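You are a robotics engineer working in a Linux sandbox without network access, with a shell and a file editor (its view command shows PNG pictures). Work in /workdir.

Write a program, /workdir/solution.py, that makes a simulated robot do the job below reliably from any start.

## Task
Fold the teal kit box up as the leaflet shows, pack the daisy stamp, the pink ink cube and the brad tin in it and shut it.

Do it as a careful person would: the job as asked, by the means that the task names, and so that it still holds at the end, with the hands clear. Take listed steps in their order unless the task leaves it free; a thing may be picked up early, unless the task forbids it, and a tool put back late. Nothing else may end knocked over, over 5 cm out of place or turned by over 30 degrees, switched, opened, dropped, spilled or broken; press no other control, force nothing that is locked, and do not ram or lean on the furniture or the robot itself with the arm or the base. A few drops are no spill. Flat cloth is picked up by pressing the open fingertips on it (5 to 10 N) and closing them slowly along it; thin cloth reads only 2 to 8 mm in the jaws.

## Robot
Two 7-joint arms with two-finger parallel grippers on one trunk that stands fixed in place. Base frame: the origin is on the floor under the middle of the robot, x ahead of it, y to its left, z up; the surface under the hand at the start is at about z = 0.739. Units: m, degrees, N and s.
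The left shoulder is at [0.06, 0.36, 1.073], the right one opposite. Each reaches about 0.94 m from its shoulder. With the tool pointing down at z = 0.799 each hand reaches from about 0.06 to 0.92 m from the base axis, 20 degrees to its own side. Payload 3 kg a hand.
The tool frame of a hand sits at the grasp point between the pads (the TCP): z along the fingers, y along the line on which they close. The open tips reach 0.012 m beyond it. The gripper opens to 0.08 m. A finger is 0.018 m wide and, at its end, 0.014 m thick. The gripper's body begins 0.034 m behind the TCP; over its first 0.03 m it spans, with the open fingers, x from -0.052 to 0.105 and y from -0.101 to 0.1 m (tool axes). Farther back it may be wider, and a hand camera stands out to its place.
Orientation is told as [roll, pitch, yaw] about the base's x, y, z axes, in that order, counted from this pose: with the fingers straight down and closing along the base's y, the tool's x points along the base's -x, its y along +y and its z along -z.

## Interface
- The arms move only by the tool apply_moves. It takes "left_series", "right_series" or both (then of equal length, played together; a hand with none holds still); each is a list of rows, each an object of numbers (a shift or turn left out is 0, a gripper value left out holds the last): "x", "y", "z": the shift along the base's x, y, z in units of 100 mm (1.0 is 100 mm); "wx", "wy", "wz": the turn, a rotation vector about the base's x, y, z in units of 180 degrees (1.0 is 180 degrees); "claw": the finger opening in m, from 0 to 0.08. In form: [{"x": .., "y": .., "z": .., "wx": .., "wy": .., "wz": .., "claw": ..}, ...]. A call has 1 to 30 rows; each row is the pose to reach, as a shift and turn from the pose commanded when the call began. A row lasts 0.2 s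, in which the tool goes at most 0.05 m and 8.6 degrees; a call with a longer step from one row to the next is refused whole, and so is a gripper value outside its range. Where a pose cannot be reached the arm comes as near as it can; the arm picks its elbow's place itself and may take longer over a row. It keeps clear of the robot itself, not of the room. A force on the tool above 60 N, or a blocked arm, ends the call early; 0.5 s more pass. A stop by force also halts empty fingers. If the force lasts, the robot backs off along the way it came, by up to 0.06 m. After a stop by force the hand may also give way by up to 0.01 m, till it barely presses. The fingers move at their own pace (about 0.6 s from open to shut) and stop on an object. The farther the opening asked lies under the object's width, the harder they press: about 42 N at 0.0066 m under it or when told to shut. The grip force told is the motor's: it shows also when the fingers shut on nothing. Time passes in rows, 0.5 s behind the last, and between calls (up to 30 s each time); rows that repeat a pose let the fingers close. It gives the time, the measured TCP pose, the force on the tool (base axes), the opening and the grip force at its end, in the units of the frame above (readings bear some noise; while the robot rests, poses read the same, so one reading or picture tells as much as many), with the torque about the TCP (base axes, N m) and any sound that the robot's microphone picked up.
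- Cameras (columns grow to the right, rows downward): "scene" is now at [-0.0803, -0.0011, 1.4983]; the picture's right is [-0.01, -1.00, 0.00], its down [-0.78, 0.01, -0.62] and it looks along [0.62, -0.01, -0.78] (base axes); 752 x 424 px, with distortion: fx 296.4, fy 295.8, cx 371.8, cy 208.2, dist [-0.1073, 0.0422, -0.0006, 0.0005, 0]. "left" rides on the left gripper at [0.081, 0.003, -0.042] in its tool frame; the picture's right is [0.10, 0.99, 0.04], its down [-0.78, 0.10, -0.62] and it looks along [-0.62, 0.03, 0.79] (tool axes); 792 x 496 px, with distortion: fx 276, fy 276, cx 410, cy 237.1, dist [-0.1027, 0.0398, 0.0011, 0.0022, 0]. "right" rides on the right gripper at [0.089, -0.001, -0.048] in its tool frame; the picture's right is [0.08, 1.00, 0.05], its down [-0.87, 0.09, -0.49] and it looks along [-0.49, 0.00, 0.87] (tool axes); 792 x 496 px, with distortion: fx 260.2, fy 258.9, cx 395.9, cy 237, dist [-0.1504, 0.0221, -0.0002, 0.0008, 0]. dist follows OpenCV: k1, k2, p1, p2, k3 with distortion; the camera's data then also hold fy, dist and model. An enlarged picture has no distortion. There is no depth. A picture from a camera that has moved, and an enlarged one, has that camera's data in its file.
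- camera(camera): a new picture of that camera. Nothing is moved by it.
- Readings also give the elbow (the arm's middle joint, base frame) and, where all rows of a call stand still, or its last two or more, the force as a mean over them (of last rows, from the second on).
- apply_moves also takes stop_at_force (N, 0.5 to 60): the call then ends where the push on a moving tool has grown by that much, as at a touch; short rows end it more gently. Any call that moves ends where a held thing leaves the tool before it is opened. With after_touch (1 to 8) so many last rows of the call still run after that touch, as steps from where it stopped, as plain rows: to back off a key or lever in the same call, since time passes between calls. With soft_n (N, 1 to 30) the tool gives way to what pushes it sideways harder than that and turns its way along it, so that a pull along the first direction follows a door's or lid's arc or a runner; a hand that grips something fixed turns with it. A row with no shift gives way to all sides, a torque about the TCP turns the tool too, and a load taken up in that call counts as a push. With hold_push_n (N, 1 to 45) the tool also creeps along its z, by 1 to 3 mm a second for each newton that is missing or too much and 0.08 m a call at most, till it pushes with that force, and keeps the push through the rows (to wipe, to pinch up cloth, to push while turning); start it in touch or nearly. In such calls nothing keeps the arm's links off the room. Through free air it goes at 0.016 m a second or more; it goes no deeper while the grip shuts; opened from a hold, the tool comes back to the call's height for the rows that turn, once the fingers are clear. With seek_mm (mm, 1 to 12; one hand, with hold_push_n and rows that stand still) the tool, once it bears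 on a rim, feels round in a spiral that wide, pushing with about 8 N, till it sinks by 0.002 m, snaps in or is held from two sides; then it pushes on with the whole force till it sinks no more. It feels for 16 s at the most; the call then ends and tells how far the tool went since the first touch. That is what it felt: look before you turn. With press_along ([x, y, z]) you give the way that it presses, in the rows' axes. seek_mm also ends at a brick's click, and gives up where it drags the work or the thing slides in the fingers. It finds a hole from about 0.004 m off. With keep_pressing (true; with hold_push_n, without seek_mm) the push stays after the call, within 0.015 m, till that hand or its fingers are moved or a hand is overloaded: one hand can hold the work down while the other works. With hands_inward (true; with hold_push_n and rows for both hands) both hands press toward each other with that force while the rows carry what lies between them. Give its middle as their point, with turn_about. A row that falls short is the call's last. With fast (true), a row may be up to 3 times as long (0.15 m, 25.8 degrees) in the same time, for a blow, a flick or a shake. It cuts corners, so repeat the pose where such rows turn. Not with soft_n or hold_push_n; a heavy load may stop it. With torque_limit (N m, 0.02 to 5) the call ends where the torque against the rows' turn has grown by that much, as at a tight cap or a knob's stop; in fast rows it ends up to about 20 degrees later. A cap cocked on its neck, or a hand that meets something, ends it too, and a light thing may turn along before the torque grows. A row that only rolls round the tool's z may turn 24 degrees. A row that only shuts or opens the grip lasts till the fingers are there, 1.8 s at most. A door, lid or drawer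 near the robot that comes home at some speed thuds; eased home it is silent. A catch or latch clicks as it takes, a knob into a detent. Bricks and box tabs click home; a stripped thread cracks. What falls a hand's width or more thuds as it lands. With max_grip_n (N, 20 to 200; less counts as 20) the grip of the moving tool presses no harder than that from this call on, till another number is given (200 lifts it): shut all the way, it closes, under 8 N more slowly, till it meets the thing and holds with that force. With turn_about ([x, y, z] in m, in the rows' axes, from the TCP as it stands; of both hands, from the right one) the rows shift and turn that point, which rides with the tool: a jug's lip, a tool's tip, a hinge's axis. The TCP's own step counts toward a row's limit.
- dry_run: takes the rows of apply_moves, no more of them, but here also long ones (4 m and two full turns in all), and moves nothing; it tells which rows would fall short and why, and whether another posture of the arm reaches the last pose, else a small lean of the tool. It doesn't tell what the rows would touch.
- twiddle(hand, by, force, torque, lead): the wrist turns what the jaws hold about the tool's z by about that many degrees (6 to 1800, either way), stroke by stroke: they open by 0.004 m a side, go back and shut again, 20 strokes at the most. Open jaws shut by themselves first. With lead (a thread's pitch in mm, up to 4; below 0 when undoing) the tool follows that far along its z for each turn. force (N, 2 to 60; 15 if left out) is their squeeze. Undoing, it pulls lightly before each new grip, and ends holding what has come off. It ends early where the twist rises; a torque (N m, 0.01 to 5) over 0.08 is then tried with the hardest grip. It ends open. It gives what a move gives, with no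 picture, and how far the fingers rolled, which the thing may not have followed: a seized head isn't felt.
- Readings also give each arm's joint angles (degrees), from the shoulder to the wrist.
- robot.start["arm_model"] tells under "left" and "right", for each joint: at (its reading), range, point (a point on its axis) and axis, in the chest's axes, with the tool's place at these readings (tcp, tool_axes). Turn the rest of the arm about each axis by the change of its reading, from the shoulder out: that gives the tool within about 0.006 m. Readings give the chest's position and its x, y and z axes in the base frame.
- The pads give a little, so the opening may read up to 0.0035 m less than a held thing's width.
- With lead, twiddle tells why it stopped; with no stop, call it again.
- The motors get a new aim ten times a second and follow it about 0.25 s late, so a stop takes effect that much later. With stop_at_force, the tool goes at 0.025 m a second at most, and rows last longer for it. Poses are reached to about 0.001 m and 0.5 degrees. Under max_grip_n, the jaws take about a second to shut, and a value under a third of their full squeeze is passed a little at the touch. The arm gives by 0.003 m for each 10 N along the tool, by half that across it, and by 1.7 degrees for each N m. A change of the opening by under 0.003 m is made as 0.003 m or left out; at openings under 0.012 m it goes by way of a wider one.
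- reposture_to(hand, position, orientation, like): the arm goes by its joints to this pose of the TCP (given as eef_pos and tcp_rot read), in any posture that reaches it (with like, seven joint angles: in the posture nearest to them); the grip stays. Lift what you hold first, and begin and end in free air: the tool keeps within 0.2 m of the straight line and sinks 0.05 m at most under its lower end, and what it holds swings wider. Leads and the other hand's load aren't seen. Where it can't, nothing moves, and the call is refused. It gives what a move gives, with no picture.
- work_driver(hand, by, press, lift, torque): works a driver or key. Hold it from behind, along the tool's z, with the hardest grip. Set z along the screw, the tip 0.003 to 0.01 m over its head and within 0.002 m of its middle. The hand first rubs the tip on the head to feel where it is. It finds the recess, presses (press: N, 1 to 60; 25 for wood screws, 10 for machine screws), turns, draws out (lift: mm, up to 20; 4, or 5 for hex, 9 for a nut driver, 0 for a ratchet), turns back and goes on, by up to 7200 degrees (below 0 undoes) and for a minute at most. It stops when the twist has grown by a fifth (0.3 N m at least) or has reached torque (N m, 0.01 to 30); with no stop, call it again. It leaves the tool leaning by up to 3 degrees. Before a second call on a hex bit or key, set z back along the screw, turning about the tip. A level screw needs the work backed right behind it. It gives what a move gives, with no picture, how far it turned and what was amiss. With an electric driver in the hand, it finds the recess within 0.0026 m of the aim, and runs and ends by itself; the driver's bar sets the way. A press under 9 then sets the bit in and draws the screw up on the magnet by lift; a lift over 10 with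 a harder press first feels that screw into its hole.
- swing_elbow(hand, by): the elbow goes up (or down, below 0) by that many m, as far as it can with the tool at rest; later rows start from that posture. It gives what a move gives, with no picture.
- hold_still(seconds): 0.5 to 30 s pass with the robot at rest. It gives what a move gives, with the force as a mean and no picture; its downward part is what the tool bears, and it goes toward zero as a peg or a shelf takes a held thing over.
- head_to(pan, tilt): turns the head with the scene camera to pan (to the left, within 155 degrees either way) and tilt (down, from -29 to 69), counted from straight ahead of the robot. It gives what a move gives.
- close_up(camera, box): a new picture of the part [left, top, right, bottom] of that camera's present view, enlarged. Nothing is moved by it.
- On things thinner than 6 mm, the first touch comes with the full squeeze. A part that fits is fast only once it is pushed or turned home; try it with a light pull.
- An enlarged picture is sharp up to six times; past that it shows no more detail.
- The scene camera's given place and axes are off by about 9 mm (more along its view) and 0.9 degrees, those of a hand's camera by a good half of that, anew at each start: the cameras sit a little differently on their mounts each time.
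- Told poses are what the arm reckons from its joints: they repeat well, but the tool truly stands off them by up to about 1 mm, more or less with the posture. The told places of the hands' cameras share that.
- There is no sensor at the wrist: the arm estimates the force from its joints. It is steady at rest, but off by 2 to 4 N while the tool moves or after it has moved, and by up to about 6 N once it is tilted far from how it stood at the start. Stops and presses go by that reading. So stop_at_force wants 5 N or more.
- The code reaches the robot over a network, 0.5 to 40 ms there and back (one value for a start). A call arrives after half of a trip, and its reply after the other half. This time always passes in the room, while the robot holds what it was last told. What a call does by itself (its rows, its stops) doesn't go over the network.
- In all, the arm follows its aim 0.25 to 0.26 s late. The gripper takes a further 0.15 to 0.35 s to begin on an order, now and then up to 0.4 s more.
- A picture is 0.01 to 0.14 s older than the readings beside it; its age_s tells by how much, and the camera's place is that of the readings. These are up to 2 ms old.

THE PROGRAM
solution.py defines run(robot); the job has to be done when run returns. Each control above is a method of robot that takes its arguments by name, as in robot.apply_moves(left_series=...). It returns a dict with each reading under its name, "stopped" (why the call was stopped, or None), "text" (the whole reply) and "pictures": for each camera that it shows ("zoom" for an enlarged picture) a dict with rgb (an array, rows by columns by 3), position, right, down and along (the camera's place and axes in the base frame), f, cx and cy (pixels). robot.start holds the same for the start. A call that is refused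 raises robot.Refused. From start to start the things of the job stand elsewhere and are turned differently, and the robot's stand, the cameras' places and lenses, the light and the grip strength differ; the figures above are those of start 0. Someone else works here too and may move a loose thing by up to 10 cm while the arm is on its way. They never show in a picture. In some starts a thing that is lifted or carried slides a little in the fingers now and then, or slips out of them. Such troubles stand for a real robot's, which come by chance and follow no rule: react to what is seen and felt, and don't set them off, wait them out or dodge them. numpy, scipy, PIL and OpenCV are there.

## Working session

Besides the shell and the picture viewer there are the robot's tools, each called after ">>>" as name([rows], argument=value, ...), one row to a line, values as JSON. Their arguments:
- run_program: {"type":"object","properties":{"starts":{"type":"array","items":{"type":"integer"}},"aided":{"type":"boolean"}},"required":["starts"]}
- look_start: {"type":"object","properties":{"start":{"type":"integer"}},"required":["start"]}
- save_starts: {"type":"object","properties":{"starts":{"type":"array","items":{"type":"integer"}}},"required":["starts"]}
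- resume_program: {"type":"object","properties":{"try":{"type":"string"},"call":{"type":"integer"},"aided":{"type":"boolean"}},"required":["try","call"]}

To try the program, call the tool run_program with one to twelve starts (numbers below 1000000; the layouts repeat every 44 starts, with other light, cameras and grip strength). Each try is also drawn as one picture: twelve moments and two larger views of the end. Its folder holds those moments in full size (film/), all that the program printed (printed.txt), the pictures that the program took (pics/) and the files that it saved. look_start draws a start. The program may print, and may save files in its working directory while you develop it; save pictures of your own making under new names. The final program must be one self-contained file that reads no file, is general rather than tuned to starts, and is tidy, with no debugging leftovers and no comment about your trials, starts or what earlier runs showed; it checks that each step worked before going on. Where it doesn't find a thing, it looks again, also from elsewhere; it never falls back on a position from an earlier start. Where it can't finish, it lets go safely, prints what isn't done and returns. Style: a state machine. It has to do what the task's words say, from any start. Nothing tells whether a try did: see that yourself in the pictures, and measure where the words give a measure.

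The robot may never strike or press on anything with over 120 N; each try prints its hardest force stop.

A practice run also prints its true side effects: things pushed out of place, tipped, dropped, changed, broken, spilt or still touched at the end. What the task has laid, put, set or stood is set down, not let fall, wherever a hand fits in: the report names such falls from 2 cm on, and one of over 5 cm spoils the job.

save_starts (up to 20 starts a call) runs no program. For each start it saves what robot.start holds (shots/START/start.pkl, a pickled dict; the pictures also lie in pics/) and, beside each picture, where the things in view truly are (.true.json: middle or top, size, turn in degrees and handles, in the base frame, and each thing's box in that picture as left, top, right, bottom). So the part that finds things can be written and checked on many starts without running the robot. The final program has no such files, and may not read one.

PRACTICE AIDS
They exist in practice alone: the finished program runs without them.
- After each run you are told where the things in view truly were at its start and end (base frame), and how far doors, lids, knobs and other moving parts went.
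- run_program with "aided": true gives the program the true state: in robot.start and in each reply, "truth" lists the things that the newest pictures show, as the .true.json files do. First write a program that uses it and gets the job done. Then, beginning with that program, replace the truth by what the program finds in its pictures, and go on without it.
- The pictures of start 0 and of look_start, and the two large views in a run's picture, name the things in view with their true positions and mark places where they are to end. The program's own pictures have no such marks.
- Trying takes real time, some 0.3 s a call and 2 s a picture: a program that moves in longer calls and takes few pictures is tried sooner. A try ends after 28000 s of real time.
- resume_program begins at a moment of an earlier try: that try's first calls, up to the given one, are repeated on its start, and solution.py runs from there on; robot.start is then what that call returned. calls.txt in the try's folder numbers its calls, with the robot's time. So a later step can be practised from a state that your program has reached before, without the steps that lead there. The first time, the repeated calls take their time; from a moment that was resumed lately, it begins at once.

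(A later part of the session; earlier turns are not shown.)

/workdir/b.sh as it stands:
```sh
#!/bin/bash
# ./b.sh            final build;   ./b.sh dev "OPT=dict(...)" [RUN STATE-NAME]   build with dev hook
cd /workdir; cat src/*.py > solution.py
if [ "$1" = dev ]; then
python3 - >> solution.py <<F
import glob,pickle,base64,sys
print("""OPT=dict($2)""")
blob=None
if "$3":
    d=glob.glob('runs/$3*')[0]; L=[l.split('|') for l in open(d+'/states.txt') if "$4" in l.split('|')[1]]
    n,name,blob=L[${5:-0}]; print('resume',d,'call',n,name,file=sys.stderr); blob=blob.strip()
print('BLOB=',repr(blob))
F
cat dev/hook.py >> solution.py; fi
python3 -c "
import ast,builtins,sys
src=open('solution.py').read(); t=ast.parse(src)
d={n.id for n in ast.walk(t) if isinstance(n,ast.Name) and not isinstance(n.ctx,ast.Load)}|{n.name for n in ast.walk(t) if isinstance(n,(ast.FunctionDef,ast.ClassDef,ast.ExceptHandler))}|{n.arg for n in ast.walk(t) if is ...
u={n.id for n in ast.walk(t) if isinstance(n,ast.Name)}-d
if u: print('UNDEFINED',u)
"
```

```bash
cd /workdir; cat src/h_job.py
```

```text
# ---------------------------------------------------------------------------------------------- folding

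SIDES_SITE = Site((-120, -100, -80), {hand: [(s * 130, 190), (s * 190, 0), (s * 74, -118)] for hand, s in SIDE.items()},
                  FLOOR + mirrored([(165, 0), (100, 230)]), mirrored([(172, -14), (172, 14)]))
FRONT_SITE = Site((-200, -175, -145), {"left": [(-52, -220), (-105, -110), (-52, -57)], "right": [(0, 180), (115, 0)]},
                  FLOOR + [(0, 140), (-52, -200)], [(-52, -210), (-52, -245)])
BACK_SITE = Site((-150, -135, -110), {"right": [(0, -68), (0, 300)]}, FLOOR + [(0, 200)], [(0, 400)])
LID_SITE = Site((-130, -105, -60), {"left": [(-80, 200), (-170, 212)], "right": [(170, 212), (45, 350), (0, -68)]},
                mirrored([(150, 212), (45, 320), (60, 0)]), mirrored([(162, 212), (45, 335)]) + [(45, 385)])
PACK_SITE = Site((-195, -183, -180), {"left": mirrored([(55, 0)]), "right": [(55, 300), (55, 200)]},
                 mirrored([(110, -100), (110, 100)]), [(0, 470), (0, -100)])
SPREAD = 34.0


def rising(angle):
    """The way that starts along the box's y and is turned up by the angle."""
    return np.array([0, cosd(angle), sind(angle)])


def front_grasp(tilt=0.0):
    """The grasp on the front wall while the tray is tilted back about the back wall's crease."""
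    return compose(pivot(BACK_HINGE, rx(-tilt)), (np.array([0, FRONT_Y, 30.0]), tool(0)))


def front_finger(point, lean=0.0, aside=0.0, rear=False):
    """Puts the forward edge of the left hand's leading or rear fingertip at a point, in line with the left tab."""
    axes = rx(lean) @ tool(180, aside)
    edge = (-SPREAD / 2 if rear else SPREAD / 2 + FINGER) * np.sign(axes[1, 1])
    return put(np.add(point, (-52, 0, 0)), axes, (5 * (aside > 0), edge, TIP))


def on_inner_wall(front, top, far, off=HALF_CARD):
    """A point on the outside of the inner wall, with the front wall and the wall's top folded by these angles."""
    return (FRONT_HINGE + 49.1 * rising(180 - front) + 6.7 * rising(180 - front - top / 2)
            + far * rising(180 - front - top) + off * rising(270 - front - top))


def on_lid(slope):
    """The open right hand pushes the lid, which rises at the slope; at last its rear finger backs the back wall."""
    wall = np.interp(slope, [30, 45, 90, 125], [30, 40, 70, 90])
    far = np.interp(slope, [90, 128, 152, 180], [122, 85, 70, 73])
    point = BACK_HINGE + WALL * rising(wall) + far * rising(slope) + HALF_CARD * rising(slope - 90)
    if slope < 152:
        lean = np.interp(slope, [40, 90, 128, 152], [25, 42, 42, 38])
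    else:
        lean = np.degrees(np.arccos(min((73.6 - point[1]) / 80, 0.96)))
    return put(point, rx(-lean) @ tool(0), (0, np.interp(180 - slope - lean, [-6, 6], [40, 40 + FINGER]), TIP))


def on_flap(slope, fold):
    """The left fingertips on the outside of the flap, folded that far under the lid."""
    point = BACK_HINGE + WALL * UP + LID * rising(slope) + 28 * rising(slope + fold) + 5.5 * rising(slope + fold - 90)
    return put_corner(np.maximum(point, (0, -np.inf, 66)), tool(90, -58), (0, 1, 0))


class Folder(Bench):
    """The folds of the leaflet."""

    def catch_edge(self, hand, beside):
        """Sets the back of a finger firmly against a flat edge; beside gives its pose by distance and height."""
        self.go(hand, [beside(7, 40), beside(7, 4)], step=25)
        self.go(hand, [beside(5, 0.3), beside(-7, 0.3)], step=1.3)
        if length(self.arms.force(hand)[:2]) < 5:
            raise Setback("the finger did not catch the edge of the card")

    def crease(self, hand, name, along, top, holder, sideways=False):
        """Folds a panel up from the table to the top angle and holds it there, so that the crease sets.

        The back of a finger first catches the panel's edge and lifts it; the finger then goes under it and pushes.
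        """
        panel = PANELS[name]
        out = np.cross(UP, np.append(panel.axis, 0))
        hinge = np.append(panel.hinge, 0) + along * np.abs(np.append(panel.axis, 0))
        width = ((panel.outline - hinge) @ out).max()

        def back(far, height, lean=0.0):
            axes = turn(lean * np.cross(UP, out)) @ tool(0 if sideways else -90)
            return put_back(hinge + far * out + height * UP, axes, -out)

        def tip(far, height, lean=12.0):
            if sideways:
                return back(far, height, 0.8 * lean)
            return put_corner(hinge + far * out + height * UP, tool(bearing(out), lean), -out)

        def arc(angle, far, off):
            return far * cosd(angle) + off * sind(angle), HALF_CARD + far * sind(angle) - off * cosd(angle)

        def lifting(angle, short):
            return back(*arc(angle, width - short, 1.2), np.interp(angle, [0, 25, 70], [0, 3, 15]))

        def pushing(angle):
            lean, depth = np.interp(angle, [90, 130], [12, 26]), np.interp(angle, [50, 100], [8, 11])
            far, height = np.add(arc(angle, width, HALF_CARD), arc(max(angle, 90 - lean), -depth, rounding))
            return tip(far, max(height - HALF_CARD, rounding + 3.5), lean)

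        rounding, other = 0 if sideways else 4, HAND[-SIDE[hand]]
        self.arms.reserve(other, [self.world(put(*holder[:2]))])
        self.approach(hand, back(width + 8, 75), 0, [back(width, 0), tip(width, 8), pushing(top), tip(45, 75)])
        self.glance(hand)
        hinge = hinge + UP * self.feel_table(hand, back(width + 8, 0))
        self.go(hand, back(width + (8 if sideways else 30), 75))
        self.hold(other, *holder)
        self.box["lid"] = 0
        self.glance(hand)
        if self.box[name] < 22:
            self.catch_edge(hand, lambda off, height: back(width + off, height))
            self.go(hand, [lifting(min(angle, 60), 8.5) for angle in (2, 4, 7, *range(10, 86, 5))])
            self.go(hand, [lifting(48, 6), lifting(36, 2), lifting(28, -4), back(width + 10, 16)])
        self.go(hand, [tip(width + 10, 16), tip(width + 10, rounding + 6), tip(width + 10, rounding + 4)])
        self.go(hand, [tip(width + 5, rounding + 3.5), *map(pushing, np.linspace(18, top, 22))])
        self.arms.wait(8)
        self.go(hand, [*map(pushing, np.linspace(top, 0.45 * top, 10)), tip(45, 75)])
        self.box[name] = 0.6 * top

    def raise_side(self, hand):
        """The other hand is canted as for sliding the blank, since the floor shifts a little under it."""
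        s = SIDE[hand]
        if max(self.box["left side"], self.box["right side"]) < 10:
            self.slide_blank(SIDES_SITE)
        self.crease(hand, f"{hand} side", 0, 138, ((-25 * s, -24, 6), rx(-7) @ tool(90 + 90 * s, 10), 20))

    def turn_ears(self, hand):
        """Takes each ear of a side between the fingers and turns it far enough round to spring back square."""
        s, ends = SIDE[hand], {-1: f"{hand} front ear", 1: f"{hand} back ear"}
        lean = 90 - self.box[f"{hand} side"]

        def fork(e, angle, up=0):
            axes = ry(s * np.interp(angle, [0, 70, 140], [lean, 5, 0])) @ rz(s * e * angle)
            fingers = tool(90 - 90 * s - 90 * s * e, np.interp(angle, [20, 70], [10, 0]) * (e < 0))
            return compose((np.array([s * 86.5, e * 68.2, HALF_CARD]), axes), (np.array([0, e * 44, 40 + up]), fingers))

        if self.box["front"] > 25 or abs(wrap(self.box["yaw"] - SIDES_SITE.yaws[1])) > 35:
            self.drag_to(SIDES_SITE)
        self.hold(HAND[-s], (-96 * s, 190, 3), tool(90 + 90 * s, 16), 56, 24)
        for e, name in ends.items():
            start = self.box[name]
            if start < 82:
                self.rise(hand)
                self.approach(hand, fork(e, start, 45), 36, [fork(e, 75), fork(e, 150)])
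                self.glance(hand)
                self.go(hand, fork(e, start), step=20)
                self.arms.grip(hand, 5)
                self.go(hand, [fork(e, angle) for angle in np.linspace(start, 150, 24)])
                self.arms.wait(9)
                self.go(hand, [fork(e, angle) for angle in np.linspace(150, 88, 10)])
                self.arms.grip(hand, 30)
                self.go(hand, fork(e, 88, 50))
                self.box[name] = 88

    def lift_front(self):
        """Bends the far end of the front wall up from the table, so that a finger gets under it."""
        def lifting(front, far):
            return front_finger(on_inner_wall(front, min(20, 2 * front), far, 1.2) + ground * UP, front / 8)

        self.drag_to(FRONT_SITE)
        self.approach("left", front_finger((0, -186, 75)), SPREAD, [front_finger((0, -186, 0))])
        self.glance("left")
        ground = self.feel_table("left", front_finger((0, -186, 0)))
        self.go("left", front_finger((0, -186, 75)))
        self.hold("right", (0, 135, 3), tool(90, 12), 80)
        self.glance("left")
        self.catch_edge("left", lambda off, height: front_finger((0, -178 - off, ground + height)))
        self.go("left", [lifting(min(front, 30), 42) for front in (0.6, 1.4, *np.arange(2.5, 43, 2.5))])
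        self.go("left", [lifting(22, 45), lifting(15, 50), lifting(12, 56), front_finger((0, -188, 25))])
        self.box.update({"front": 2, "top": 9})

    def lock_front(self):
        """Raises the front wall, rolls it over the ears and presses its tabs into the slots.

        Meanwhile the right hand bears on the back ears and draws them together, which brings the sides upright.
        A wall that is rolled already is raised by the rear finger. Each pinch takes the tabs nearer to the slots.
        """
        def astride(y, height):
            return put((-50, y, height), tool(180))

        def rolling(front, top, off=HALF_CARD):
            lean = np.clip((front + top - 140) / 3, 0, 15)
            return front_finger(on_inner_wall(front, top, max(42 - 0.15 * front, 36.5), off), max(lean, 3), lean)

        def raising(front):
            return front_finger(FRONT_HINGE + 42 * rising(180 - front) + 2 * rising(270 - front), 35, 15, rear=True)

        if self.locked:
            self.arms.clicks = self.box["inner"] = 0
            self.survey("front", "top")
        self.drag_to(FRONT_SITE)
        start, rolled = self.box["front"], self.box["top"] + 12
        inside = [front_finger((0, -74, height), 15, 15, rear=True) for height in (36, 14)]
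        self.approach("left", front_finger((0, -188, 75)), SPREAD, [inside[-1], astride(-61, 10)])
        self.glance("left")
        self.hold("right", (0, 77, RIM - 1), tool(90, 10), 80, 20)
        self.arms.press("right", 28, gap=72, rows=6)
        if start < 25:
            self.go("left", [front_finger((0, *yz)) for yz in ((-188, 25), (-188, 8), (-185, 5), (-174, 5))], step=25)
            self.go("left", [rolling(a, max(min(25, 2 * a), 5 + a / 2)) for a in np.linspace(4, 90, 20)])
        elif rolled < 75:
            self.go("left", [rolling(start, rolled, off) for off in (40, 15)], step=25)
            self.go("left", [rolling(a, max(rolled, 5 + a / 2)) for a in np.linspace(start, 90, 12)])
        else:
            way = [raising(a) for a in np.linspace(min(start, 50), 90, 12)]
            self.go("left", [shifted(way[0], (0, -30, 5)), *way], step=8)
        if rolled < 75:
            self.go("left", [rolling(90, max(a, rolled)) for a in range(55, 96, 5)])
        self.go("left", inside, step=2)
        self.rise("right")
        self.go("left", astride(-74 + SPREAD / 2, 18), step=3, swing=4)
        self.go("left", astride(-61, 18), 25)
        self.go("left", astride(-61, 10), step=2)
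        for height in (10, 3) * 6:
            self.go("left", astride(-66, height), 0, step=1)
            self.arms.grip("left", 0)
            if self.arms.gap("left") < 6:
                raise Setback("the front wall did not come up with the finger")
            if self.arms.gap("left") < 11:
                self.arms.grip("left", 0, force=20)
                for force in (18, 31, 43):
                    if not self.locked:
                        self.arms.press("left", force, rows=7, keep=False)
                self.go("left", astride(-66, 8), step=3)
            self.arms.grip("left", 24)
            if self.locked:
                self.arms.press("left", 30, rows=15, keep=False)
                self.box["front"] = 90
                return
        self.go("left", astride(-50, 25), 60, step=3)
        raise Setback("the tabs did not click into their slots")

    def tilt_tray(self, start, end):
        self.go("right", [shifted(front_grasp(tilt), -0.7 * sind(tilt) * UP) for tilt in np.linspace(start, end, 18)])

    def raise_back(self):
        """Creases the back wall by standing the tray on it, and leaves the tray tilted, with the lid on the table."""
        places = self.way_to(BACK_SITE)
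        self.pinch(front_grasp(), [self.moved(front_grasp(tilt), places[-1]) for tilt in (0, 45, 88)])
        self.steer({"right": front_grasp()}, places)
        self.tilt_tray(0, 88)
        self.arms.wait(8)
        self.tilt_tray(88, 0)
        self.box["back"] = 44
        self.steer({"right": front_grasp()}, self.way_to(LID_SITE))
        self.tilt_tray(0, 44)
        self.box["tipped"] = True
        self.unpinch(front_grasp(44))

    def fold_wing(self, hand):
        s = SIDE[hand]
        self.crease(hand, f"{hand} wing", 212, 153, ((-35 * s, 200, 3), tool(90 + 90 * s, 12), 20))

    def fold_flap(self):
        self.crease("right", "flap", 48, 104, ((-40, 205, 3), tool(180, 12), 20), sideways=True)

    def set_upright(self):
        tilt = self.box["back"] * self.box["tipped"]
        places = self.way_to(PACK_SITE)
        self.pinch(front_grasp(tilt), self.carried(front_grasp(), places))
        self.tilt_tray(tilt, 0)
        self.box["tipped"] = False
        self.steer({"right": front_grasp()}, places)
        self.unpinch(front_grasp())

    def shut(self):
        """The left hand holds the tray and then tucks the flap in while the right hand brings the lid down."""
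        def over_front(y, height):
            return put_corner((0, y, height), tool(90, -58), -UP)

        start, fold = self.box["back"] + self.box["lid"] - 8, min(self.box["flap"], 54) - 16
        self.hold("left", (0, FRONT_Y, RIM), tool(90, -58), 40, 18)
        self.approach("right", shifted(on_lid(start), (0, 35, 60)), 80, [on_lid(slope) for slope in (90, 150, 180)])
        self.go("right", [shifted(on_lid(start), (0, 35, 0)), on_lid(start)], step=20)
        self.go("right", [on_lid(slope) for slope in np.linspace(start, 128, 16)])
        self.go("right", [on_lid(slope) for slope in np.linspace(128, 151, 12)])
        self.go("left", over_front(FRONT_Y, 64), step=3)
        self.go("left", [over_front(-125, 64), shifted(on_flap(151, fold), (0, -45, 8))], step=15)
        self.go("left", [on_flap(151, angle) for angle in np.linspace(fold, 108, 12)], step=6)
        self.arms.move({"right": [self.world(on_lid(slope)) for slope in (153, 156, 159)],
                        "left": [self.world(on_flap(slope, 108)) for slope in (153, 156, 159)]})
        if self.go("right", [on_lid(slope) for slope in (161, 164, 167, 170)], guard=18):
            self.go("right", on_lid(145), step=5)
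            raise Setback("the flap did not go in")
        self.go("left", shifted(on_flap(159, 108), (0, -40, 10)))
        self.go("right", [on_lid(slope) for slope in np.linspace(170, 181, 7)], guard=25)
        self.arms.wait(8)
        self.go("right", shifted(on_lid(180), (0, 15, 80)), step=20)
        self.box.update({"back": 90, "lid": 90, "flap": 90, "left wing": 90, "right wing": 90})
```

```bash
cd /workdir; cat src/i_pack.py src/j_run.py
```

```text
# ---------------------------------------------------------------------------------------------- packing

Grasp = namedtuple("Grasp", "hand pose width outline")
TRAY = oblong(173, 137)
GRIP_HEIGHT, CARRY_LIFT, HOVER_LIFT, PLAY = 20.5, 57.0, 70.0, 14.0
LEAST_REACH = 315.0


class Job(Folder):
    """Adds the packing to the folds. The left hand packs all that does not lie too near its own shoulder."""

    def off_tray(self, points):
        return outside_by(flat(points), TRAY @ rz(self.box["yaw"]).T + box_frame(self.box)[0])

    def ground(self, place):
        """The point of the table, the board or the tray's floor under the place."""
        rise = BOARD_HEIGHT * (outside_by(flat(place), self.table.board) < 0) + 3 * (self.off_tray(place) < 0)
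        return np.append(place[:2], self.box["z"] + rise)

    def find(self, view, name, near, reach):
        return find_good(view, name, near, reach, [self.goods[each].corners for each in self.packed])

    def look_for(self, name):
        """Looks down on the board, and from there on toward the box, until the good shows clearly.

        Notes the best sight of each good that is still to be packed.
        """
        board, box = self.ground(self.table.board.mean(0)), box_frame(self.box)[0]
        self.goods = {each: self.goods[each] for each in self.packed}
        best = dict.fromkeys(GOODS.keys() - self.packed, FAINT_SCORE)
        self.rise("left")
        for share, camera in ((0, 90), (0.4, 20), (0.9, 90), (-0.3, 45), (0, 135), (1.3, 45)):
            spot = board + share * (box - board)
            self.arms.take_posture("left", self.roomy("left", *put(spot + 260 * UP, tool(camera, -27), (81, 0, -42))))
            self.arms.grip("left", 80)
            view = self.view("left")
            for each in best:
                found = self.find(view, each, spot, 230)
                if found.score > best[each]:
                    best[each], self.goods[each] = found.score, found
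            if best[name] > CLEAR_SCORE:
                break
        if name not in self.goods:
            raise Setback(f"the {name} is not in sight")

    def room(self, name, grasp, pose):
        """The room round the open fingers and the good between them if the grasp stood at the pose."""
        def pads(thick):
            pad = around(oblong(18, thick), 4) + [0, (grasp.width + PLAY + thick) / 2, 0]
            return np.r_[pad, -pad, around(grasp.outline, 5)] @ pose[1].T + pose[0]

        others = [outside_by(flat(pads(FINGER)), found.corners) for each, found in self.goods.items() if each != name]
        return np.concatenate([np.abs(self.off_tray(pads(26))) - 3, *others]).min()

    def finger_room(self, name, grasp):
        return self.room(name, grasp._replace(outline=grasp.outline / 9), grasp.pose)

    def slot(self, name, grasp):
        """The pose that sets the good down in the tray, with room round it and near its own slot."""
        axes = tool(self.box["yaw"] + 180 * (grasp.pose[1][0, 0] > 0))
        spots = sorted(itertools.product(range(-60, 61, 4), range(-16, 17, 8)),
                       key=lambda spot: np.hypot(spot[0] - GOODS[name].slot, spot[1]))
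        poses = [(self.world((np.append(spot, 3 + GRIP_HEIGHT), axes))[0], axes) for spot in spots]
        return max(poses, key=lambda pose: min(round(self.room(name, grasp, pose)), 4))

    def grasp(self, hand, name, camera):
        found, axes = self.goods[name], tool(camera)
        outline = (found.corners - found.place) @ axes
        return Grasp(hand, (self.ground(found.place) + GRIP_HEIGHT * UP, axes), np.ptp(outline[:, 1]), outline)

    def choose_grasp(self, hand, name):
        def merit(grasp):
            body = np.array([(0, 105, 0), (0, -105, 0), (110, 0, 0)]) @ grasp.pose[1].T + grasp.pose[0]
            room = min(self.finger_room(name, grasp), inside_by(flat(body), [self.table.leaflet]).min())
            home = box_frame(self.box)[0], tool(self.box["yaw"] + 180 * (grasp.pose[1][0, 0] > 0))
            ease = self.arms.best_posture(hand, [shifted(pose, HOVER_LIFT * UP) for pose in (grasp.pose, home)])[0]
            return 3 * min(room, 8) + min(ease, 10) + ease / 10 + grasp.width / 4

        turns = range(0, 360, 90 if GOODS[name].turns > 1 else 20)
        return max((self.grasp(hand, name, self.goods[name].yaw + angle) for angle in turns), key=merit)

    def check_below(self, hand, name, place):
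        """Finds the good exactly from where the hand hovers over it."""
        self.arms.wait(0.5)
        self.goods[name] = self.find(self.view(hand), name, self.ground(place), 14)
        if self.goods[name].score < FAINT_SCORE:
            raise Setback(f"the {name} is not under the hand")

    def pick(self, name, grasp):
        hand = grasp.hand
        hover, home = (self.local(shifted(pose, HOVER_LIFT * UP)) for pose in (grasp.pose, self.slot(name, grasp)))
        self.approach(hand, hover, 80, [home])
        self.check_below(hand, name, grasp.pose[0])
        camera = bearing(grasp.pose[1][:, 0])
        grasp = self.grasp(hand, name, camera + wrap(4 * (self.goods[name].yaw - camera)) / 4 * (GOODS[name].turns > 1))
        self.arms.move({hand: shifted(grasp.pose, 22 * UP)}, {hand: grasp.width + PLAY}, step=15)
        if self.arms.lower(hand, grasp.pose) > 4:
            raise Setback(f"the fingers met something on their way to the {name}")
        self.arms.grip(hand, 0)
        if not -14 < self.arms.gap(hand) - grasp.width < 2:
            raise Setback(f"the fingers did not close squarely on the {name}")
        return grasp

    def set_down(self, name, grasp, pose):
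        """Carries the good over the pose and lowers it until it stands. Tells whether it stood where it should."""
        hand = grasp.hand
        self.arms.move({hand: [shifted(end, (self.box["z"] + 3 + GRIP_HEIGHT + CARRY_LIFT - end[0][2]) * UP)
                               for end in (self.arms.pose(hand), pose)]}, step=30)
        above = self.arms.gap(hand) > 15 and self.arms.lower(hand, shifted(pose, -3 * UP))
        if self.arms.gap(hand) < 15:
            raise Setback(f"the {name} slipped out of the fingers")
        if above > 13:
            return False
        self.arms.grip(hand, grasp.width + PLAY - 3)
        self.arms.move({hand: shifted(pose, HOVER_LIFT * UP)}, step=15)
        return True

    def pack(self, name):
        """Puts the good in its slot. One that has slipped into the tray where no fingers fit stays there."""
        self.park("right")
        self.look_for(name)
        hand = "left"
        if abs(flat(self.goods[name].place - self.arms.shoulder[hand])) < LEAST_REACH:
            self.park(hand)
            hand = "right"
        grasp = self.choose_grasp(hand, name)
        if self.off_tray(grasp.pose[0]) > 0 or self.finger_room(name, grasp) > 0:
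            grasp = self.pick(name, grasp)
            slot = self.slot(name, grasp)
            if not self.set_down(name, grasp, slot):
                self.set_down(name, grasp, grasp.pose)
                raise Setback(f"something is in the way of the {name}")
            self.arms.grip(hand, 80)
            self.check_below(hand, name, slot[0])
        self.packed.add(name)


# ---------------------------------------------------------------------------------------------- the state machine

Step = namedtuple("Step", "action creases reached")
MOST_TRIES, MOST_SETBACKS = 6, 25
NO_WAY_BACK = ("turn the left ears in", "raise the back wall", "pack the daisy stamp")


def steps_of(job):
    """The steps in the leaflet's order: what is done, which creases are then measured, and when to go on."""
    def folding(action, least, *creases, also=()):
        return Step(action, creases + also, lambda: min(job.box[name] for name in creases) > least)

    def lifted():
        return job.box["front"] > 25 or on_inner_wall(job.box["front"], job.box["top"], 50)[2] > 9

    def upright():
        return not job.box["tipped"] and abs(wrap(job.box["yaw"] - PACK_SITE.yaws[1])) < 25

    def shut():
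        return job.box["back"] > 82 and job.box["back"] + job.box["lid"] > 174 and job.box["flap"] > 60

    return {
        "find the box": Step(job.look_round, (), lambda: job.table is not None),
        **{f"raise the {hand} side": folding(partial(job.raise_side, hand), 74, f"{hand} side") for hand in SIDE},
        **{f"turn the {hand} ears in": folding(partial(job.turn_ears, hand), 79, f"{hand} front ear",
                                               f"{hand} back ear", also=(f"{hand} side",)) for hand in SIDE},
        "lift the front edge": Step(job.lift_front, ("front", "top"), lifted),
        "lock the front wall": Step(job.lock_front, ("front", "top", *BACK_EARS),
                                    lambda: job.locked and job.box["front"] > 75),
        "raise the back wall": Step(job.raise_back, REAR,
                                    lambda: job.box["back"] > 25 and (job.box["tipped"] or job.box["flap"] > 30)),
        **{f"fold the {hand} wing": folding(partial(job.fold_wing, hand), 84, f"{hand} wing", also=REAR)
           for hand in SIDE},
        "fold the flap": folding(job.fold_flap, 30, "flap", also=REAR),
        "set the tray upright": Step(job.set_upright, REAR, upright),
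        **{f"pack the {name}": Step(partial(job.pack, name), (), lambda name=name: name in job.packed)
           for name in GOODS},
        "shut the lid": Step(job.shut, (*REAR, "flap"), shut),
    }


def run(robot):
    """Goes round the states act, check and choose; a setback leads by way of let go back to check."""
    job, tries, setbacks = Job(robot), Counter(), 0
    steps = steps_of(job)
    undone, state = list(steps), "act"
    while state != "end":
        try:
            if state == "act":
                tries[undone[0]] += 1
                if undone[0] in NO_WAY_BACK:
                    steps = dict(itertools.dropwhile(lambda step: step[0] != undone[0], steps.items()))
                steps[undone[0]].action()
                state = "check"
            elif state == "let go":
                job.let_go()
                state = "check" if job.table else "choose"
            elif state == "check":
                job.survey(*steps[undone[0]].creases)
                state = "choose"
            elif state == "choose":
                undone = [name for name, step in steps.items() if not step.reached()]
                state = "act" if undone and tries[undone[0]] < MOST_TRIES else "stand back"
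            else:
                job.let_go()
                job.park(*SIDE)
                state = "end"
        except (Setback, ValueError, cv2.error) as setback:
            print(f"Setback in the state {state}: {setback}")
            setbacks += 1
            state = "end" if state == "stand back" else "let go" if setbacks < MOST_SETBACKS else "stand back"
    print(f"Not done: {', '.join(undone)}." if undone else "The box is folded, packed and shut.")
```

```bash
J=/tmp/bash_jobs.1000/b5a968d85bb7; for i in $(seq 1 55); do [ -f $J/rc ] && break; sleep 10; done; cat $J/rc; cat $J/stdout | tail -70; cat $J/stderr | tail
```

```text
0
/tmp/m0.txt 2
right joint n=1 min=6; right link n=1 min=16; left joint n=1 min=5; 
/tmp/m.txt 2
right joint n=1 min=6; right link n=1 min=17; left joint n=1 min=5; 
```

```bash
cd /workdir; cat /tmp/m.txt | head -20; echo; cat /tmp/m0.txt | head; cat mk40.sh; cat dev/hook.py; cat dev/stops.py
```

```text
17 (460,-45,-95) (460,-45,-175) (460,-45,-135) (385,-30,-110) (475,-30,-180) 
   raise the left side: joint 5 lJ3 raise_sid:1297>crease:1286
19 (430,-120,-105) (460,-135,-180) (460,-135,-135) (370,-75,-105) (475,-75,-180) 
   raise the right side: joint 6 rJ4 raise_sid:1297>crease:1278
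   raise the right side: link 17 l7/l5 raise_sid:1297>crease:1287

17 (460,-45,-95) (460,-45,-175) (460,-45,-135) (385,-30,-110) (475,-30,-180) 
   raise the left side: joint 5 lJ3 raise_sid:1296>crease:1286
19 (430,-120,-105) (460,-135,-180) (460,-135,-135) (370,-75,-105) (475,-75,-180) 
   raise the right side: joint 6 rJ4 raise_sid:1296>crease:1278
   raise the right side: link 16 l7/l5 raise_sid:1296>crease:1287
#!/bin/bash
export OMP_NUM_THREADS=1; cd /workdir
python3 dev/mock2.py "$@" $(seq 0 21) > /tmp/a.txt & python3 dev/mock2.py "$@" $(seq 22 43) > /tmp/b.txt; wait; cat /tmp/a.txt /tmp/b.txt > /tmp/m.txt


# ---- dev hook
import pickle, base64, traceback, time
SH={'right side':'RS','left side':'LS','right front ear':'RFE','left front ear':'LFE','right back ear':'RBE','left back ear':'LBE','front':'FW','top':'WT','inner':'IW','back':'BW','lid':'LID','right wing':'RW','left wing':'LW','flap':'FL'}
TN={**{k:k for k in SH},'front':'front wall','top':'wall top','inner':'inner wall','back':'back wall','right wing':'right lid wing','left wing':'left lid wing','flap':'lid flap'}
class Quit(BaseException): pass
def say(*a,f='log.txt'): open(f,'a').write(' '.join(str(x) for x in a)+'\n')
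def fv(v,d=1): return '('+','.join(f'{x:.{d}f}' for x in v)+')'
class Spy:
    def __init__(s,r):
        s._r=r; s.start=r.start; s.Refused=r.Refused; s.n=0; s.T={}; s.A={}; s.job=None; s.bx=''; s.take(r.start); s.k=0
    def take(s,r):
        for t in r.get('truth') or []:
            o=s.T.get(t['name']); s.T[t['name']]=t
            if o and t['name'] in GOODS and (length(np.subtract(o['centre'],t['centre']))>.003 or abs(o['tilt']-t['tilt'])>3):
                d=np.subtract(t['centre'],r.get('left_eef_pos',[0,0,0]))*1000
                say(s.n,' ',t['name'],fv(np.array(t['centre'])*1000,0),t['yaw'],f"t{t['tilt']}",'rel',fv(d,0),f='trace.txt' if length(d)<25 else 'log.txt')
    def true(s):
        b=s.T.get('teal kit box')
        if not b: return None
        B=flat_blank(b['centre'][0]*1000,b['centre'][1]*1000,s.job.box['z'],b['yaw'])
        for k in SH:
            if 'teal kit box '+TN[k] in s.T: B[k]=s.T['teal kit box '+TN[k]]['now']
        if b['tilt']>4:
            B['tipped']=True; d=rz(B['yaw'])@[0,71.6*(1-cosd(b['tilt'])),0]; B['x']-=d[0]; B['y']-=d[1]
        return B
    def err(s):
        B=s.true(); b=s.job.box
        return np.r_[(rz(-b['yaw'])@[B['x']-b['x'],B['y']-b['y'],0])[:2],wrap(B['yaw']-b['yaw'])]
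    def __getattr__(s,name):
        f=getattr(s._r,name)
        def call(**k):
            r=f(**k); s.n+=1; s.take(r)
            if name in('camera','close_up') or not s.job: return r
            st=[x for x in traceback.extract_stack() if x.name in vars(Job) or x.name in vars(Folder) or x.name in ('look_round','slide_blank','survey')]
            hs=[h for h in SIDE if h+'_series' in k or k.get('hand')==h] or [h for h in SIDE if r[h+'_eef_pos'][2]<.9]
            o,B=box_frame(s.job.box); tb=s.true(); a=bx=''
            if tb:
                A={v:round(tb[k]) for k,v in SH.items()}; a=' '.join(f'{k}={v}' for k,v in A.items() if abs(s.A.get(k,0)-v)>1)
                s.A.update({k:v for k,v in A.items() if abs(s.A.get(k,0)-v)>1}); bx='box'+fv(s.err(),0).replace('-0','0')+(f" t{s.T['teal kit box']['tilt']}" if s.T['teal kit box']['tilt'] else '')
                if bx==s.bx: bx=''
                else: s.bx=bx
            snd=[l[:150] for l in r['text'].split('\n') if any(w in l for w in ('heard','short'))]
            say(s.n,*[r[h+'_joint angles'] for h in SIDE],k.get('like',''),f='joints.txt')
            say(s.n,f'{st[-1].name[:6]}:{st[-1].lineno}' if st else '',name[:4] if name!='apply_moves' else 'P' if 'hold_push_n' in k else '',
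                *[h[0].upper()+fv(B.T@(np.array(r[h+'_eef_pos'])*1000-o))+'F'+fv(B.T@r[h+'_ft_force'],0)+f"g{r[h+'_finger_gap']*1000:.0f}" for h in hs],'|',a,bx,(r['stopped'] or '')[:100],snd or '',f='trace.txt')
            return r
        return call
_run,_states,_init,_survey,_glance,_all=run,steps_of,Bench.__init__,Bench.survey,Bench.glance,Bench.view_all_round
_View=View.__init__
def _view(s,camera,picture,mount): _View(s,camera,picture,mount); s.picture={**picture,'rgb':cv2.imencode('.png',np.asarray(picture['rgb'],np.uint8))[1]}
View.__init__=_view
def keep(tag,job,views,**k):
    spy.k+=1; pickle.dump(dict(pics=[(v.camera,v.picture) for v in views],mounts=job.mounts,box=dict(job.box),true=spy.true(),T=spy.T,**k),open(f'{tag}_{spy.n:03d}.pkl','wb'))
def init(s,robot):
    _init(s,robot); spy.job=s
    if BLOB:
        d=pickle.loads(base64.b64decode(BLOB)); spy.n=d.pop('n'); s.arms.clicks=d.pop('clicks',2*d.pop('locked',0)); s.arms.aim=d.pop('aim'); t=d.pop('table'); d.pop('wall',0); s.arms.wall=t['wall']; d['goods']={k:Found(*v) for k,v in d['goods'].items()}
        s.table=Table.__new__(Table); vars(s.table).update(t); vars(s).update(d); s.overview=s.view('scene')
def report(s,tag,creases=()):
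    B=spy.true(); b=s.box
    say(f'#{spy.n}',tag,fv([b[k] for k in PLACE],0) if tag!='glance' else '','err'+fv(spy.err()) if B else '',*[f"{SH[k]}={b[k]:.0f}"+(f"/{B[k]:.0f}" if B else '') for k in SH if k in creases or B and tag!='glance' and abs(B[k]-b[k])>6],f='log.txt' if tag!='glance' or B and np.abs(spy.err()).max()>2.5 else 'trace.txt')
    if B and OPT.get('cheat') and tag!='glance':
        if np.abs(spy.err()).max()>4 or B['tipped']!=b['tipped']: say('  CHEAT place'); b.update({k:B[k] for k in PLACE+('tipped',)})
        for k in SH:
            if abs(B[k]-b[k])>6: say('  CHEAT',k); b[k]=B[k]
def survey(s,*creases):
    spy.creases=creases
    try: _survey(s,*creases)
    except Setback as e:
        say('survey failed',e)
        if not OPT.get('cheat') or 'made out' not in str(e): raise
    report(s,'survey',creases)
def allround(s,*a):
    V=_all(s,*a); keep('cal' if a else 'sv',s,V,creases=vars(spy).get('creases',())); return V
_bview=Bench.view
def bview(s,camera): spy.view=_bview(s,camera); return spy.view
def glance(s,hand):
    b=dict(s.box)
    try: _glance(s,hand)
    finally: keep('gl',s,[spy.view],before=b)
    report(s,'glance')
_find=find_good
def find_good(view,name,near,reach,taken):
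    f=_find(view,name,near,reach,taken); t=spy.T.get(name); keep('gd',spy.job,[view],near=near,reach=reach); k=GOODS[name].turns
    say(f'#{spy.n} find',name,reach,f'{f.score:.2f}',*([fv(f.place[:2]-1000*np.array(t['centre'][:2])),round((f.yaw-t['yaw']+k/2)%k-k/2)] if t else [fv(f.place,0)]),f='trace.txt'); return f
Bench.__init__,Bench.survey,Bench.glance,Bench.view_all_round,Bench.view=init,survey,glance,allround,bview
def steps_of(job):
    def wrapd(name,action):
        def f():
            if name==OPT.get('until'): raise Quit()
            say(f"#{spy.n} {job.arms.reading['clock']:.0f}s == {name}"); say('==',name,f='trace.txt')
            if job.table:
                d={k:v for k,v in vars(job).items() if k not in('arms','overview')}
                d['goods']={k:tuple(v) for k,v in job.goods.items()}
                d.update(n=spy.n,clicks=job.arms.clicks,aim=job.arms.aim,table={k:v for k,v in vars(job.table).items() if k not in('view','grid','rgb','off_blank')})
                say(f'{spy.n}|{name}|'+base64.b64encode(pickle.dumps(d)).decode(),f='states.txt')
            try: return action()
            except Setback as e:
                say(f'#{spy.n} SETBACK',e,[f'{x.name}:{x.lineno}' for x in traceback.extract_tb(e.__traceback__)][1:4])
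                if OPT.get('strict'): raise Quit()
                raise
        return f
    return {n:s._replace(action=wrapd(n,s.action)) for n,s in _states(job).items()}
def run(robot):
    global spy
    spy=Spy(robot)
    try: _run(spy)
    except Quit: pass
    except Exception: say(traceback.format_exc())
    B=spy.true(); say(f"#{spy.n} END {spy.job.arms.reading['clock']:.0f}s",*([f'{v}={B[k]:.0f}' for k,v in SH.items()] if B else []))
_go=Bench.go
def go(s,hand,path,gap=None,**k):
    _go(s,hand,path,gap,**k); fr=traceback.extract_stack()[-2]; T=OPT.get('trip',{}); key=round(spy.start['left_eef_pos'][0],4)
    if key in T and T[key] and T[key][0]==fr.lineno: T[key].pop(0); raise Setback('TRIPPED')
Bench.go=go
if OPT.get('extra'): exec(OPT['extra'])
if BLOB: Bench.look_round=lambda s:None
import glob,re,sys
fs=[f for f in sorted(glob.glob('/workdir/runs/*/trace.txt')) if int(f[14:17])>=int(sys.argv[1]) and int(f[14:17]) not in (67,68,69,70)]
for f in fs:
    L=open(f).read().split('\n'); src=open(f.replace('trace.txt','solution.py')).read().split('\n'); st=''
    for i,l in enumerate(L):
        if l.startswith('=='): st=l[3:]
        m=re.search(r'stopped(?: in row (\d+))? \((\w+) hand\): the force on the tool passed its limit at (\d+)',l)
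        if m:
            w=l.split()[1]; n=int(w.split(':')[1]); b=re.search(r'box\(.*?\)',l)
            print(f[14:17],f[23:-10],st[:22],f'r{m[1]}',m[2][0].upper(),m[3],'|',src[n-1].strip()[5:40],'|',' '.join(re.findall(r'[LR]\(.*?\)(F\(.*?\))',L[i-1])),b[0] if b else '')
print(len(fs))
```

```bash
cd /workdir; ./b.sh dev "cheat=0,until='turn the left ears in'"; tail -3 solution.py
```

```text
Bench.go=go
if OPT.get('extra'): exec(OPT['extra'])
if BLOB: Bench.look_round=lambda s:None
```

>>> run_program(starts=[964370,16,137298,335512,522530,602401,643246,799185,227645,284909,251076,541533], aided=true)

```text
start 964370: the program ran to its end; ended at 301 s after 172 calls; force stops 0; side effects: none; picture: runs/079_start964370/film.png
truly, at the start (base frame, m): teal kit box middle [0.445, -0.274, 0.742], turned 172.0 degrees; daisy stamp middle [0.298, 0.026, 0.756], turned -104.0 degrees; teal kit box inside top [0.445, -0.276, 0.743], turned 172.0 degrees; pink ink cube middle [0.353, 0.013, 0.755], turned 123.0 degrees; brad tin middle [0.43, -0.041, 0.755], turned -111.0 degrees; teal kit box back wall middle [0.431, -0.369, 0.742], turned to -0.0 degrees (shut 90.0, open 0.0); teal kit box left back ear middle [0.541, -0.385, 0.742], turned to 0.0 degrees (shut 90.0, open 0.0); teal kit box left lid wing middle [0.517, -0.477, 0.742], turned to 0.0 degrees (shut 90.0, open 0.0); teal kit box lid middle [0.418, -0.459, 0.742], turned to 0.0 degrees (shut 90.0, open 0.0); teal kit box left side middle [0.555, -0.29, 0.742], turned to -0.0 degrees (shut 90.0, open 0.0); teal kit box lid flap middle [0.405, -0.545, 0.742], turned to 0.0 degrees (shut 90.0, open 0.0); teal kit box right lid wing middle [0.318, -0.448, 0.742], turned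 to 0.0 degrees (shut 90.0, open 0.0); teal kit box right back ear middle [0.322, -0.353, 0.742], turned to 0.0 degrees (shut 90.0, open 0.0); teal kit box inner wall middle [0.467, -0.124, 0.742], turned to -0.0 degrees (shut 90.0, open 0.0); kit goods board middle [0.358, 0.0, 0.743], turned 76.0 degrees; teal kit box wall top middle [0.463, -0.151, 0.742], turned to -0.0 degrees (shut 90.0, open 0.0)
truly, at the end (base frame, m): teal kit box middle [0.415, -0.346, 0.742], turned -82.0 degrees; daisy stamp middle [0.298, 0.026, 0.756], turned -104.0 degrees; teal kit box inside top [0.416, -0.345, 0.743], turned -82.0 degrees; pink ink cube middle [0.353, 0.013, 0.755], turned 123.0 degrees; brad tin middle [0.43, -0.041, 0.755], turned -111.0 degrees; kit goods board middle [0.358, 0.0, 0.743], turned 76.0 degrees; teal kit box right side middle [0.427, -0.435, 0.766], turned to 80.5 degrees (shut 90.0, open 0.0); teal kit box right back ear middle [0.522, -0.423, 0.766], turned to -1.2 degrees (shut 90.0, open 0.0); teal kit box right front ear middle [0.331, -0.449, 0.766], turned to -1.1 degrees (shut 90.0, open 0.0); teal kit box left back ear middle [0.497, -0.242, 0.766], turned to -1.1 degrees (shut 90.0, open 0.0); teal kit box left side middle [0.402, -0.256, 0.766], turned to 80.2 degrees (shut 90.0, open 0.0); teal kit box left lid wing middle [0.589, -0.22, 0.742], turned to 0.1 degrees (shut 90.0, open 0.0); teal kit box right lid wing middle [0.617, -0.419, 0.742], turned to 0.0 degrees (shut 90.0, open 0.0); teal kit box left front ear middle [0.306, -0.269, 0.766], turned to -1.1 degrees (shut 90.0, open 0.0); teal kit box back wall middle [0.51, -0.332, 0.742], turned to -0.0 degrees (shut 90.0, open 0.0); teal kit box front wall middle [0.319,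 -0.359, 0.742], turned to 0.0 degrees (shut 90.0, open 0.0)
truly, parts that move: teal kit box back wall turns from 90 (shut) to 0 (open) degrees: -0 at the start, -0 to -0 on the way, -0 at the end; teal kit box left back ear turns from 90 (shut) to 0 (open) degrees: 0 at the start, -3.3 to 0.1 on the way, -1.1 at the end; teal kit box left lid wing turns from 90 (shut) to 0 (open) degrees: 0 at the start, 0 to 0.1 on the way, 0.1 at the end; teal kit box lid turns from 90 (shut) to 0 (open) degrees: 0 at the start, 0 to 0 on the way, -0 at the end; teal kit box left side turns from 90 (shut) to 0 (open) degrees: -0 at the start, -0 to 136.1 on the way, 80.2 at the end; teal kit box lid flap turns from 90 (shut) to 0 (open) degrees: 0 at the start, 0 to 0 on the way, 0 at the end; teal kit box right lid wing turns from 90 (shut) to 0 (open) degrees: 0 at the start, 0 to 0 on the way, 0 at the end; teal kit box right back ear turns from 90 (shut) to 0 (open) degrees: 0 at the start, -4.3 to 0 on the way, -1.2 at the end

start 16: the program ran to its end; ended at 304 s after 171 calls; force stops 0; side effects: none; picture: runs/079_start16/film.png
truly, at the start (base frame, m): teal kit box middle [0.525, -0.2, 0.749], turned 107.0 degrees; daisy stamp middle [0.528, 0.17, 0.763], turned -19.0 degrees; teal kit box inside top [0.523, -0.201, 0.75], turned 107.0 degrees; pink ink cube middle [0.468, 0.142, 0.762], turned 151.0 degrees; brad tin middle [0.401, 0.128, 0.763], turned 62.0 degrees; teal kit box left side middle [0.558, -0.306, 0.749], turned to -0.0 degrees (shut 90.0, open 0.0); teal kit box left front ear middle [0.651, -0.277, 0.749], turned to -0.0 degrees (shut 90.0, open 0.0); teal kit box left back ear middle [0.466, -0.335, 0.749],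 turned to 0.0 degrees (shut 90.0, open 0.0); teal kit box front wall middle [0.616, -0.172, 0.749], turned to -0.0 degrees (shut 90.0, open 0.0); teal kit box back wall middle [0.433, -0.229, 0.749], turned to -0.0 degrees (shut 90.0, open 0.0); teal kit box wall top middle [0.643, -0.163, 0.749], turned to -0.0 degrees (shut 90.0, open 0.0); teal kit box inner wall middle [0.669, -0.155, 0.749], turned to -0.0 degrees (shut 90.0, open 0.0); teal kit box left lid wing middle [0.373, -0.353, 0.749], turned to 0.0 degrees (shut 90.0, open 0.0); teal kit box lid middle [0.346, -0.256, 0.749], turned to 0.0 degrees (shut 90.0, open 0.0); teal kit box right side middle [0.491, -0.094, 0.749], turned to 0.0 degrees (shut 90.0, open 0.0); teal kit box right front ear middle [0.585, -0.065, 0.749], turned to -0.0 degrees (shut 90.0, open 0.0)
truly, at the end (base frame, m): teal kit box middle [0.462, -0.092, 0.749], turned -97.0 degrees; daisy stamp middle [0.528, 0.17, 0.763], turned -19.0 degrees; teal kit box inside top [0.464, -0.092, 0.75], turned -97.0 degrees; pink ink cube middle [0.468, 0.142, 0.762], turned 151.0 degrees; brad tin middle [0.401, 0.128, 0.763], turned 62.0 degrees; kit goods board middle [0.459, 0.16, 0.75], turned -74.0 degrees; teal kit box left side middle [0.473, -0.002, 0.773], turned to 79.9 degrees (shut 90.0, open 0.0); teal kit box left back ear middle [0.568, -0.012, 0.773], turned to -1.2 degrees (shut 90.0, open 0.0); teal kit box left front ear middle [0.376, 0.01, 0.773], turned to -1.2 degrees (shut 90.0, open 0.0); teal kit box right back ear middle [0.547, -0.194, 0.773], turned to -1.1 degrees (shut 90.0, open 0.0); teal kit box right side middle [0.452, -0.182, 0.773], turned to 80.5 degrees (shut 90.0, open 0.0); teal kit box right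 lid wing middle [0.64, -0.214, 0.749], turned to 0.0 degrees (shut 90.0, open 0.0); teal kit box left lid wing middle [0.663, -0.014, 0.749], turned to 0.1 degrees (shut 90.0, open 0.0); teal kit box right front ear middle [0.355, -0.171, 0.773], turned to -1.1 degrees (shut 90.0, open 0.0); teal kit box back wall middle [0.558, -0.103, 0.749], turned to -0.0 degrees (shut 90.0, open 0.0); teal kit box front wall middle [0.367, -0.081, 0.749], turned to 0.0 degrees (shut 90.0, open 0.0)
truly, parts that move: teal kit box left side turns from 90 (shut) to 0 (open) degrees: -0 at the start, -0 to 135.5 on the way, 79.9 at the end; teal kit box left front ear turns from 90 (shut) to 0 (open) degrees: -0 at the start, -2.3 to -0 on the way, -1.2 at the end; teal kit box left back ear turns from 90 (shut) to 0 (open) degrees: 0 at the start, -2.3 to 0 on the way, -1.2 at the end; teal kit box front wall turns from 90 (shut) to 0 (open) degrees: -0 at the start, -0 to -0 on the way, 0 at the end; teal kit box back wall turns from 90 (shut) to 0 (open) degrees: -0 at the start, -0 to -0 on the way, -0 at the end; teal kit box wall top turns from 90 (shut) to 0 (open) degrees: -0 at the start, -0 to -0 on the way, -0 at the end; teal kit box inner wall turns from 90 (shut) to 0 (open) degrees: -0 at the start, -0 to -0 on the way, 0 at the end; teal kit box left lid wing turns from 90 (shut) to 0 (open) degrees: 0 at the start, 0 to 0.1 on the way, 0.1 at the end

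start 137298: the program ran to its end; ended at 233 s after 132 calls; force stops 0; side effects: none; picture: runs/079_start137298/film.png
truly, at the start (base frame, m): teal kit box middle [0.525, -0.168, 0.749], turned -126.0 degrees; daisy stamp middle [0.422, 0.119, 0.763], turned 0.0 degrees; teal kit box inside top [0.526, -0.169, 0.75], turned -126.0 degrees; pink ink cube middle [0.493, 0.132, 0.764], turned 53.0 degrees; brad tin middle [0.559, 0.184, 0.762], turned 141.0 degrees; teal kit box back wall middle [0.603, -0.224, 0.749], turned to -0.0 degrees (shut 90.0, open 0.0); teal kit box right back ear middle [0.538, -0.314, 0.749], turned to 0.0 degrees (shut 90.0, open 0.0); teal kit box lid middle [0.677, -0.277, 0.749], turned to 0.0 degrees (shut 90.0, open 0.0); teal kit box right lid wing middle [0.621, -0.36, 0.749], turned to 0.0 degrees (shut 90.0, open 0.0); teal kit box left back ear middle [0.667, -0.133, 0.749], turned to 0.0 degrees (shut 90.0, open 0.0); teal kit box right side middle [0.46, -0.258, 0.749], turned to 0.0 degrees (shut 90.0, open 0.0); teal kit box left lid wing middle [0.738, -0.197, 0.749], turned to 0.0 degrees (shut 90.0, open 0.0); teal kit box left side middle [0.59, -0.077, 0.749], turned to -0.0 degrees (shut 90.0, open 0.0); teal kit box lid flap middle [0.748, -0.327, 0.749], turned to 0.0 degrees (shut 90.0, open 0.0); teal kit box front wall middle [0.447, -0.112, 0.749], turned to -0.0 degrees (shut 90.0, open 0.0); teal kit box right front ear middle [0.381, -0.201, 0.749], turned to -0.0 degrees (shut 90.0, open 0.0)
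truly, at the end (base frame, m): teal kit box middle [0.465, -0.121, 0.749], turned -96.0 degrees; daisy stamp middle [0.422, 0.119, 0.763], turned 0.0 degrees; teal kit box inside top [0.466, -0.121, 0.75], turned -96.0 degrees; pink ink cube middle [0.493, 0.132, 0.764], turned 53.0 degrees; brad tin middle [0.559, 0.184, 0.762], turned 141.0 degrees; kit goods board middle [0.501, 0.146, 0.75], turned 108.0 degrees; teal kit box left side middle [0.474, -0.03, 0.773], turned to 80.1 degrees (shut 90.0, open 0.0); teal kit box left back ear middle [0.569, -0.04, 0.773], turned to -1.2 degrees (shut 90.0, open 0.0); teal kit box right back ear middle [0.55, -0.221, 0.773], turned to -1.2 degrees (shut 90.0, open 0.0); teal kit box left front ear middle [0.377, -0.02, 0.773], turned to -1.1 degrees (shut 90.0, open 0.0); teal kit box right side middle [0.455, -0.211, 0.773], turned to 80.0 degrees (shut 90.0, open 0.0); teal kit box right lid wing middle [0.644, -0.24, 0.749], turned to 0.0 degrees (shut 90.0, open 0.0); teal kit box left lid wing middle [0.664, -0.04, 0.749], turned to 0.0 degrees (shut 90.0, open 0.0); teal kit box right front ear middle [0.358, -0.202, 0.773], turned to -1.2 degrees (shut 90.0, open 0.0); teal kit box back wall middle [0.56, -0.13, 0.749], turned to -0.0 degrees (shut 90.0, open 0.0); teal kit box front wall middle [0.369, -0.111, 0.749], turned to 0.0 degrees (shut 90.0, open 0.0)
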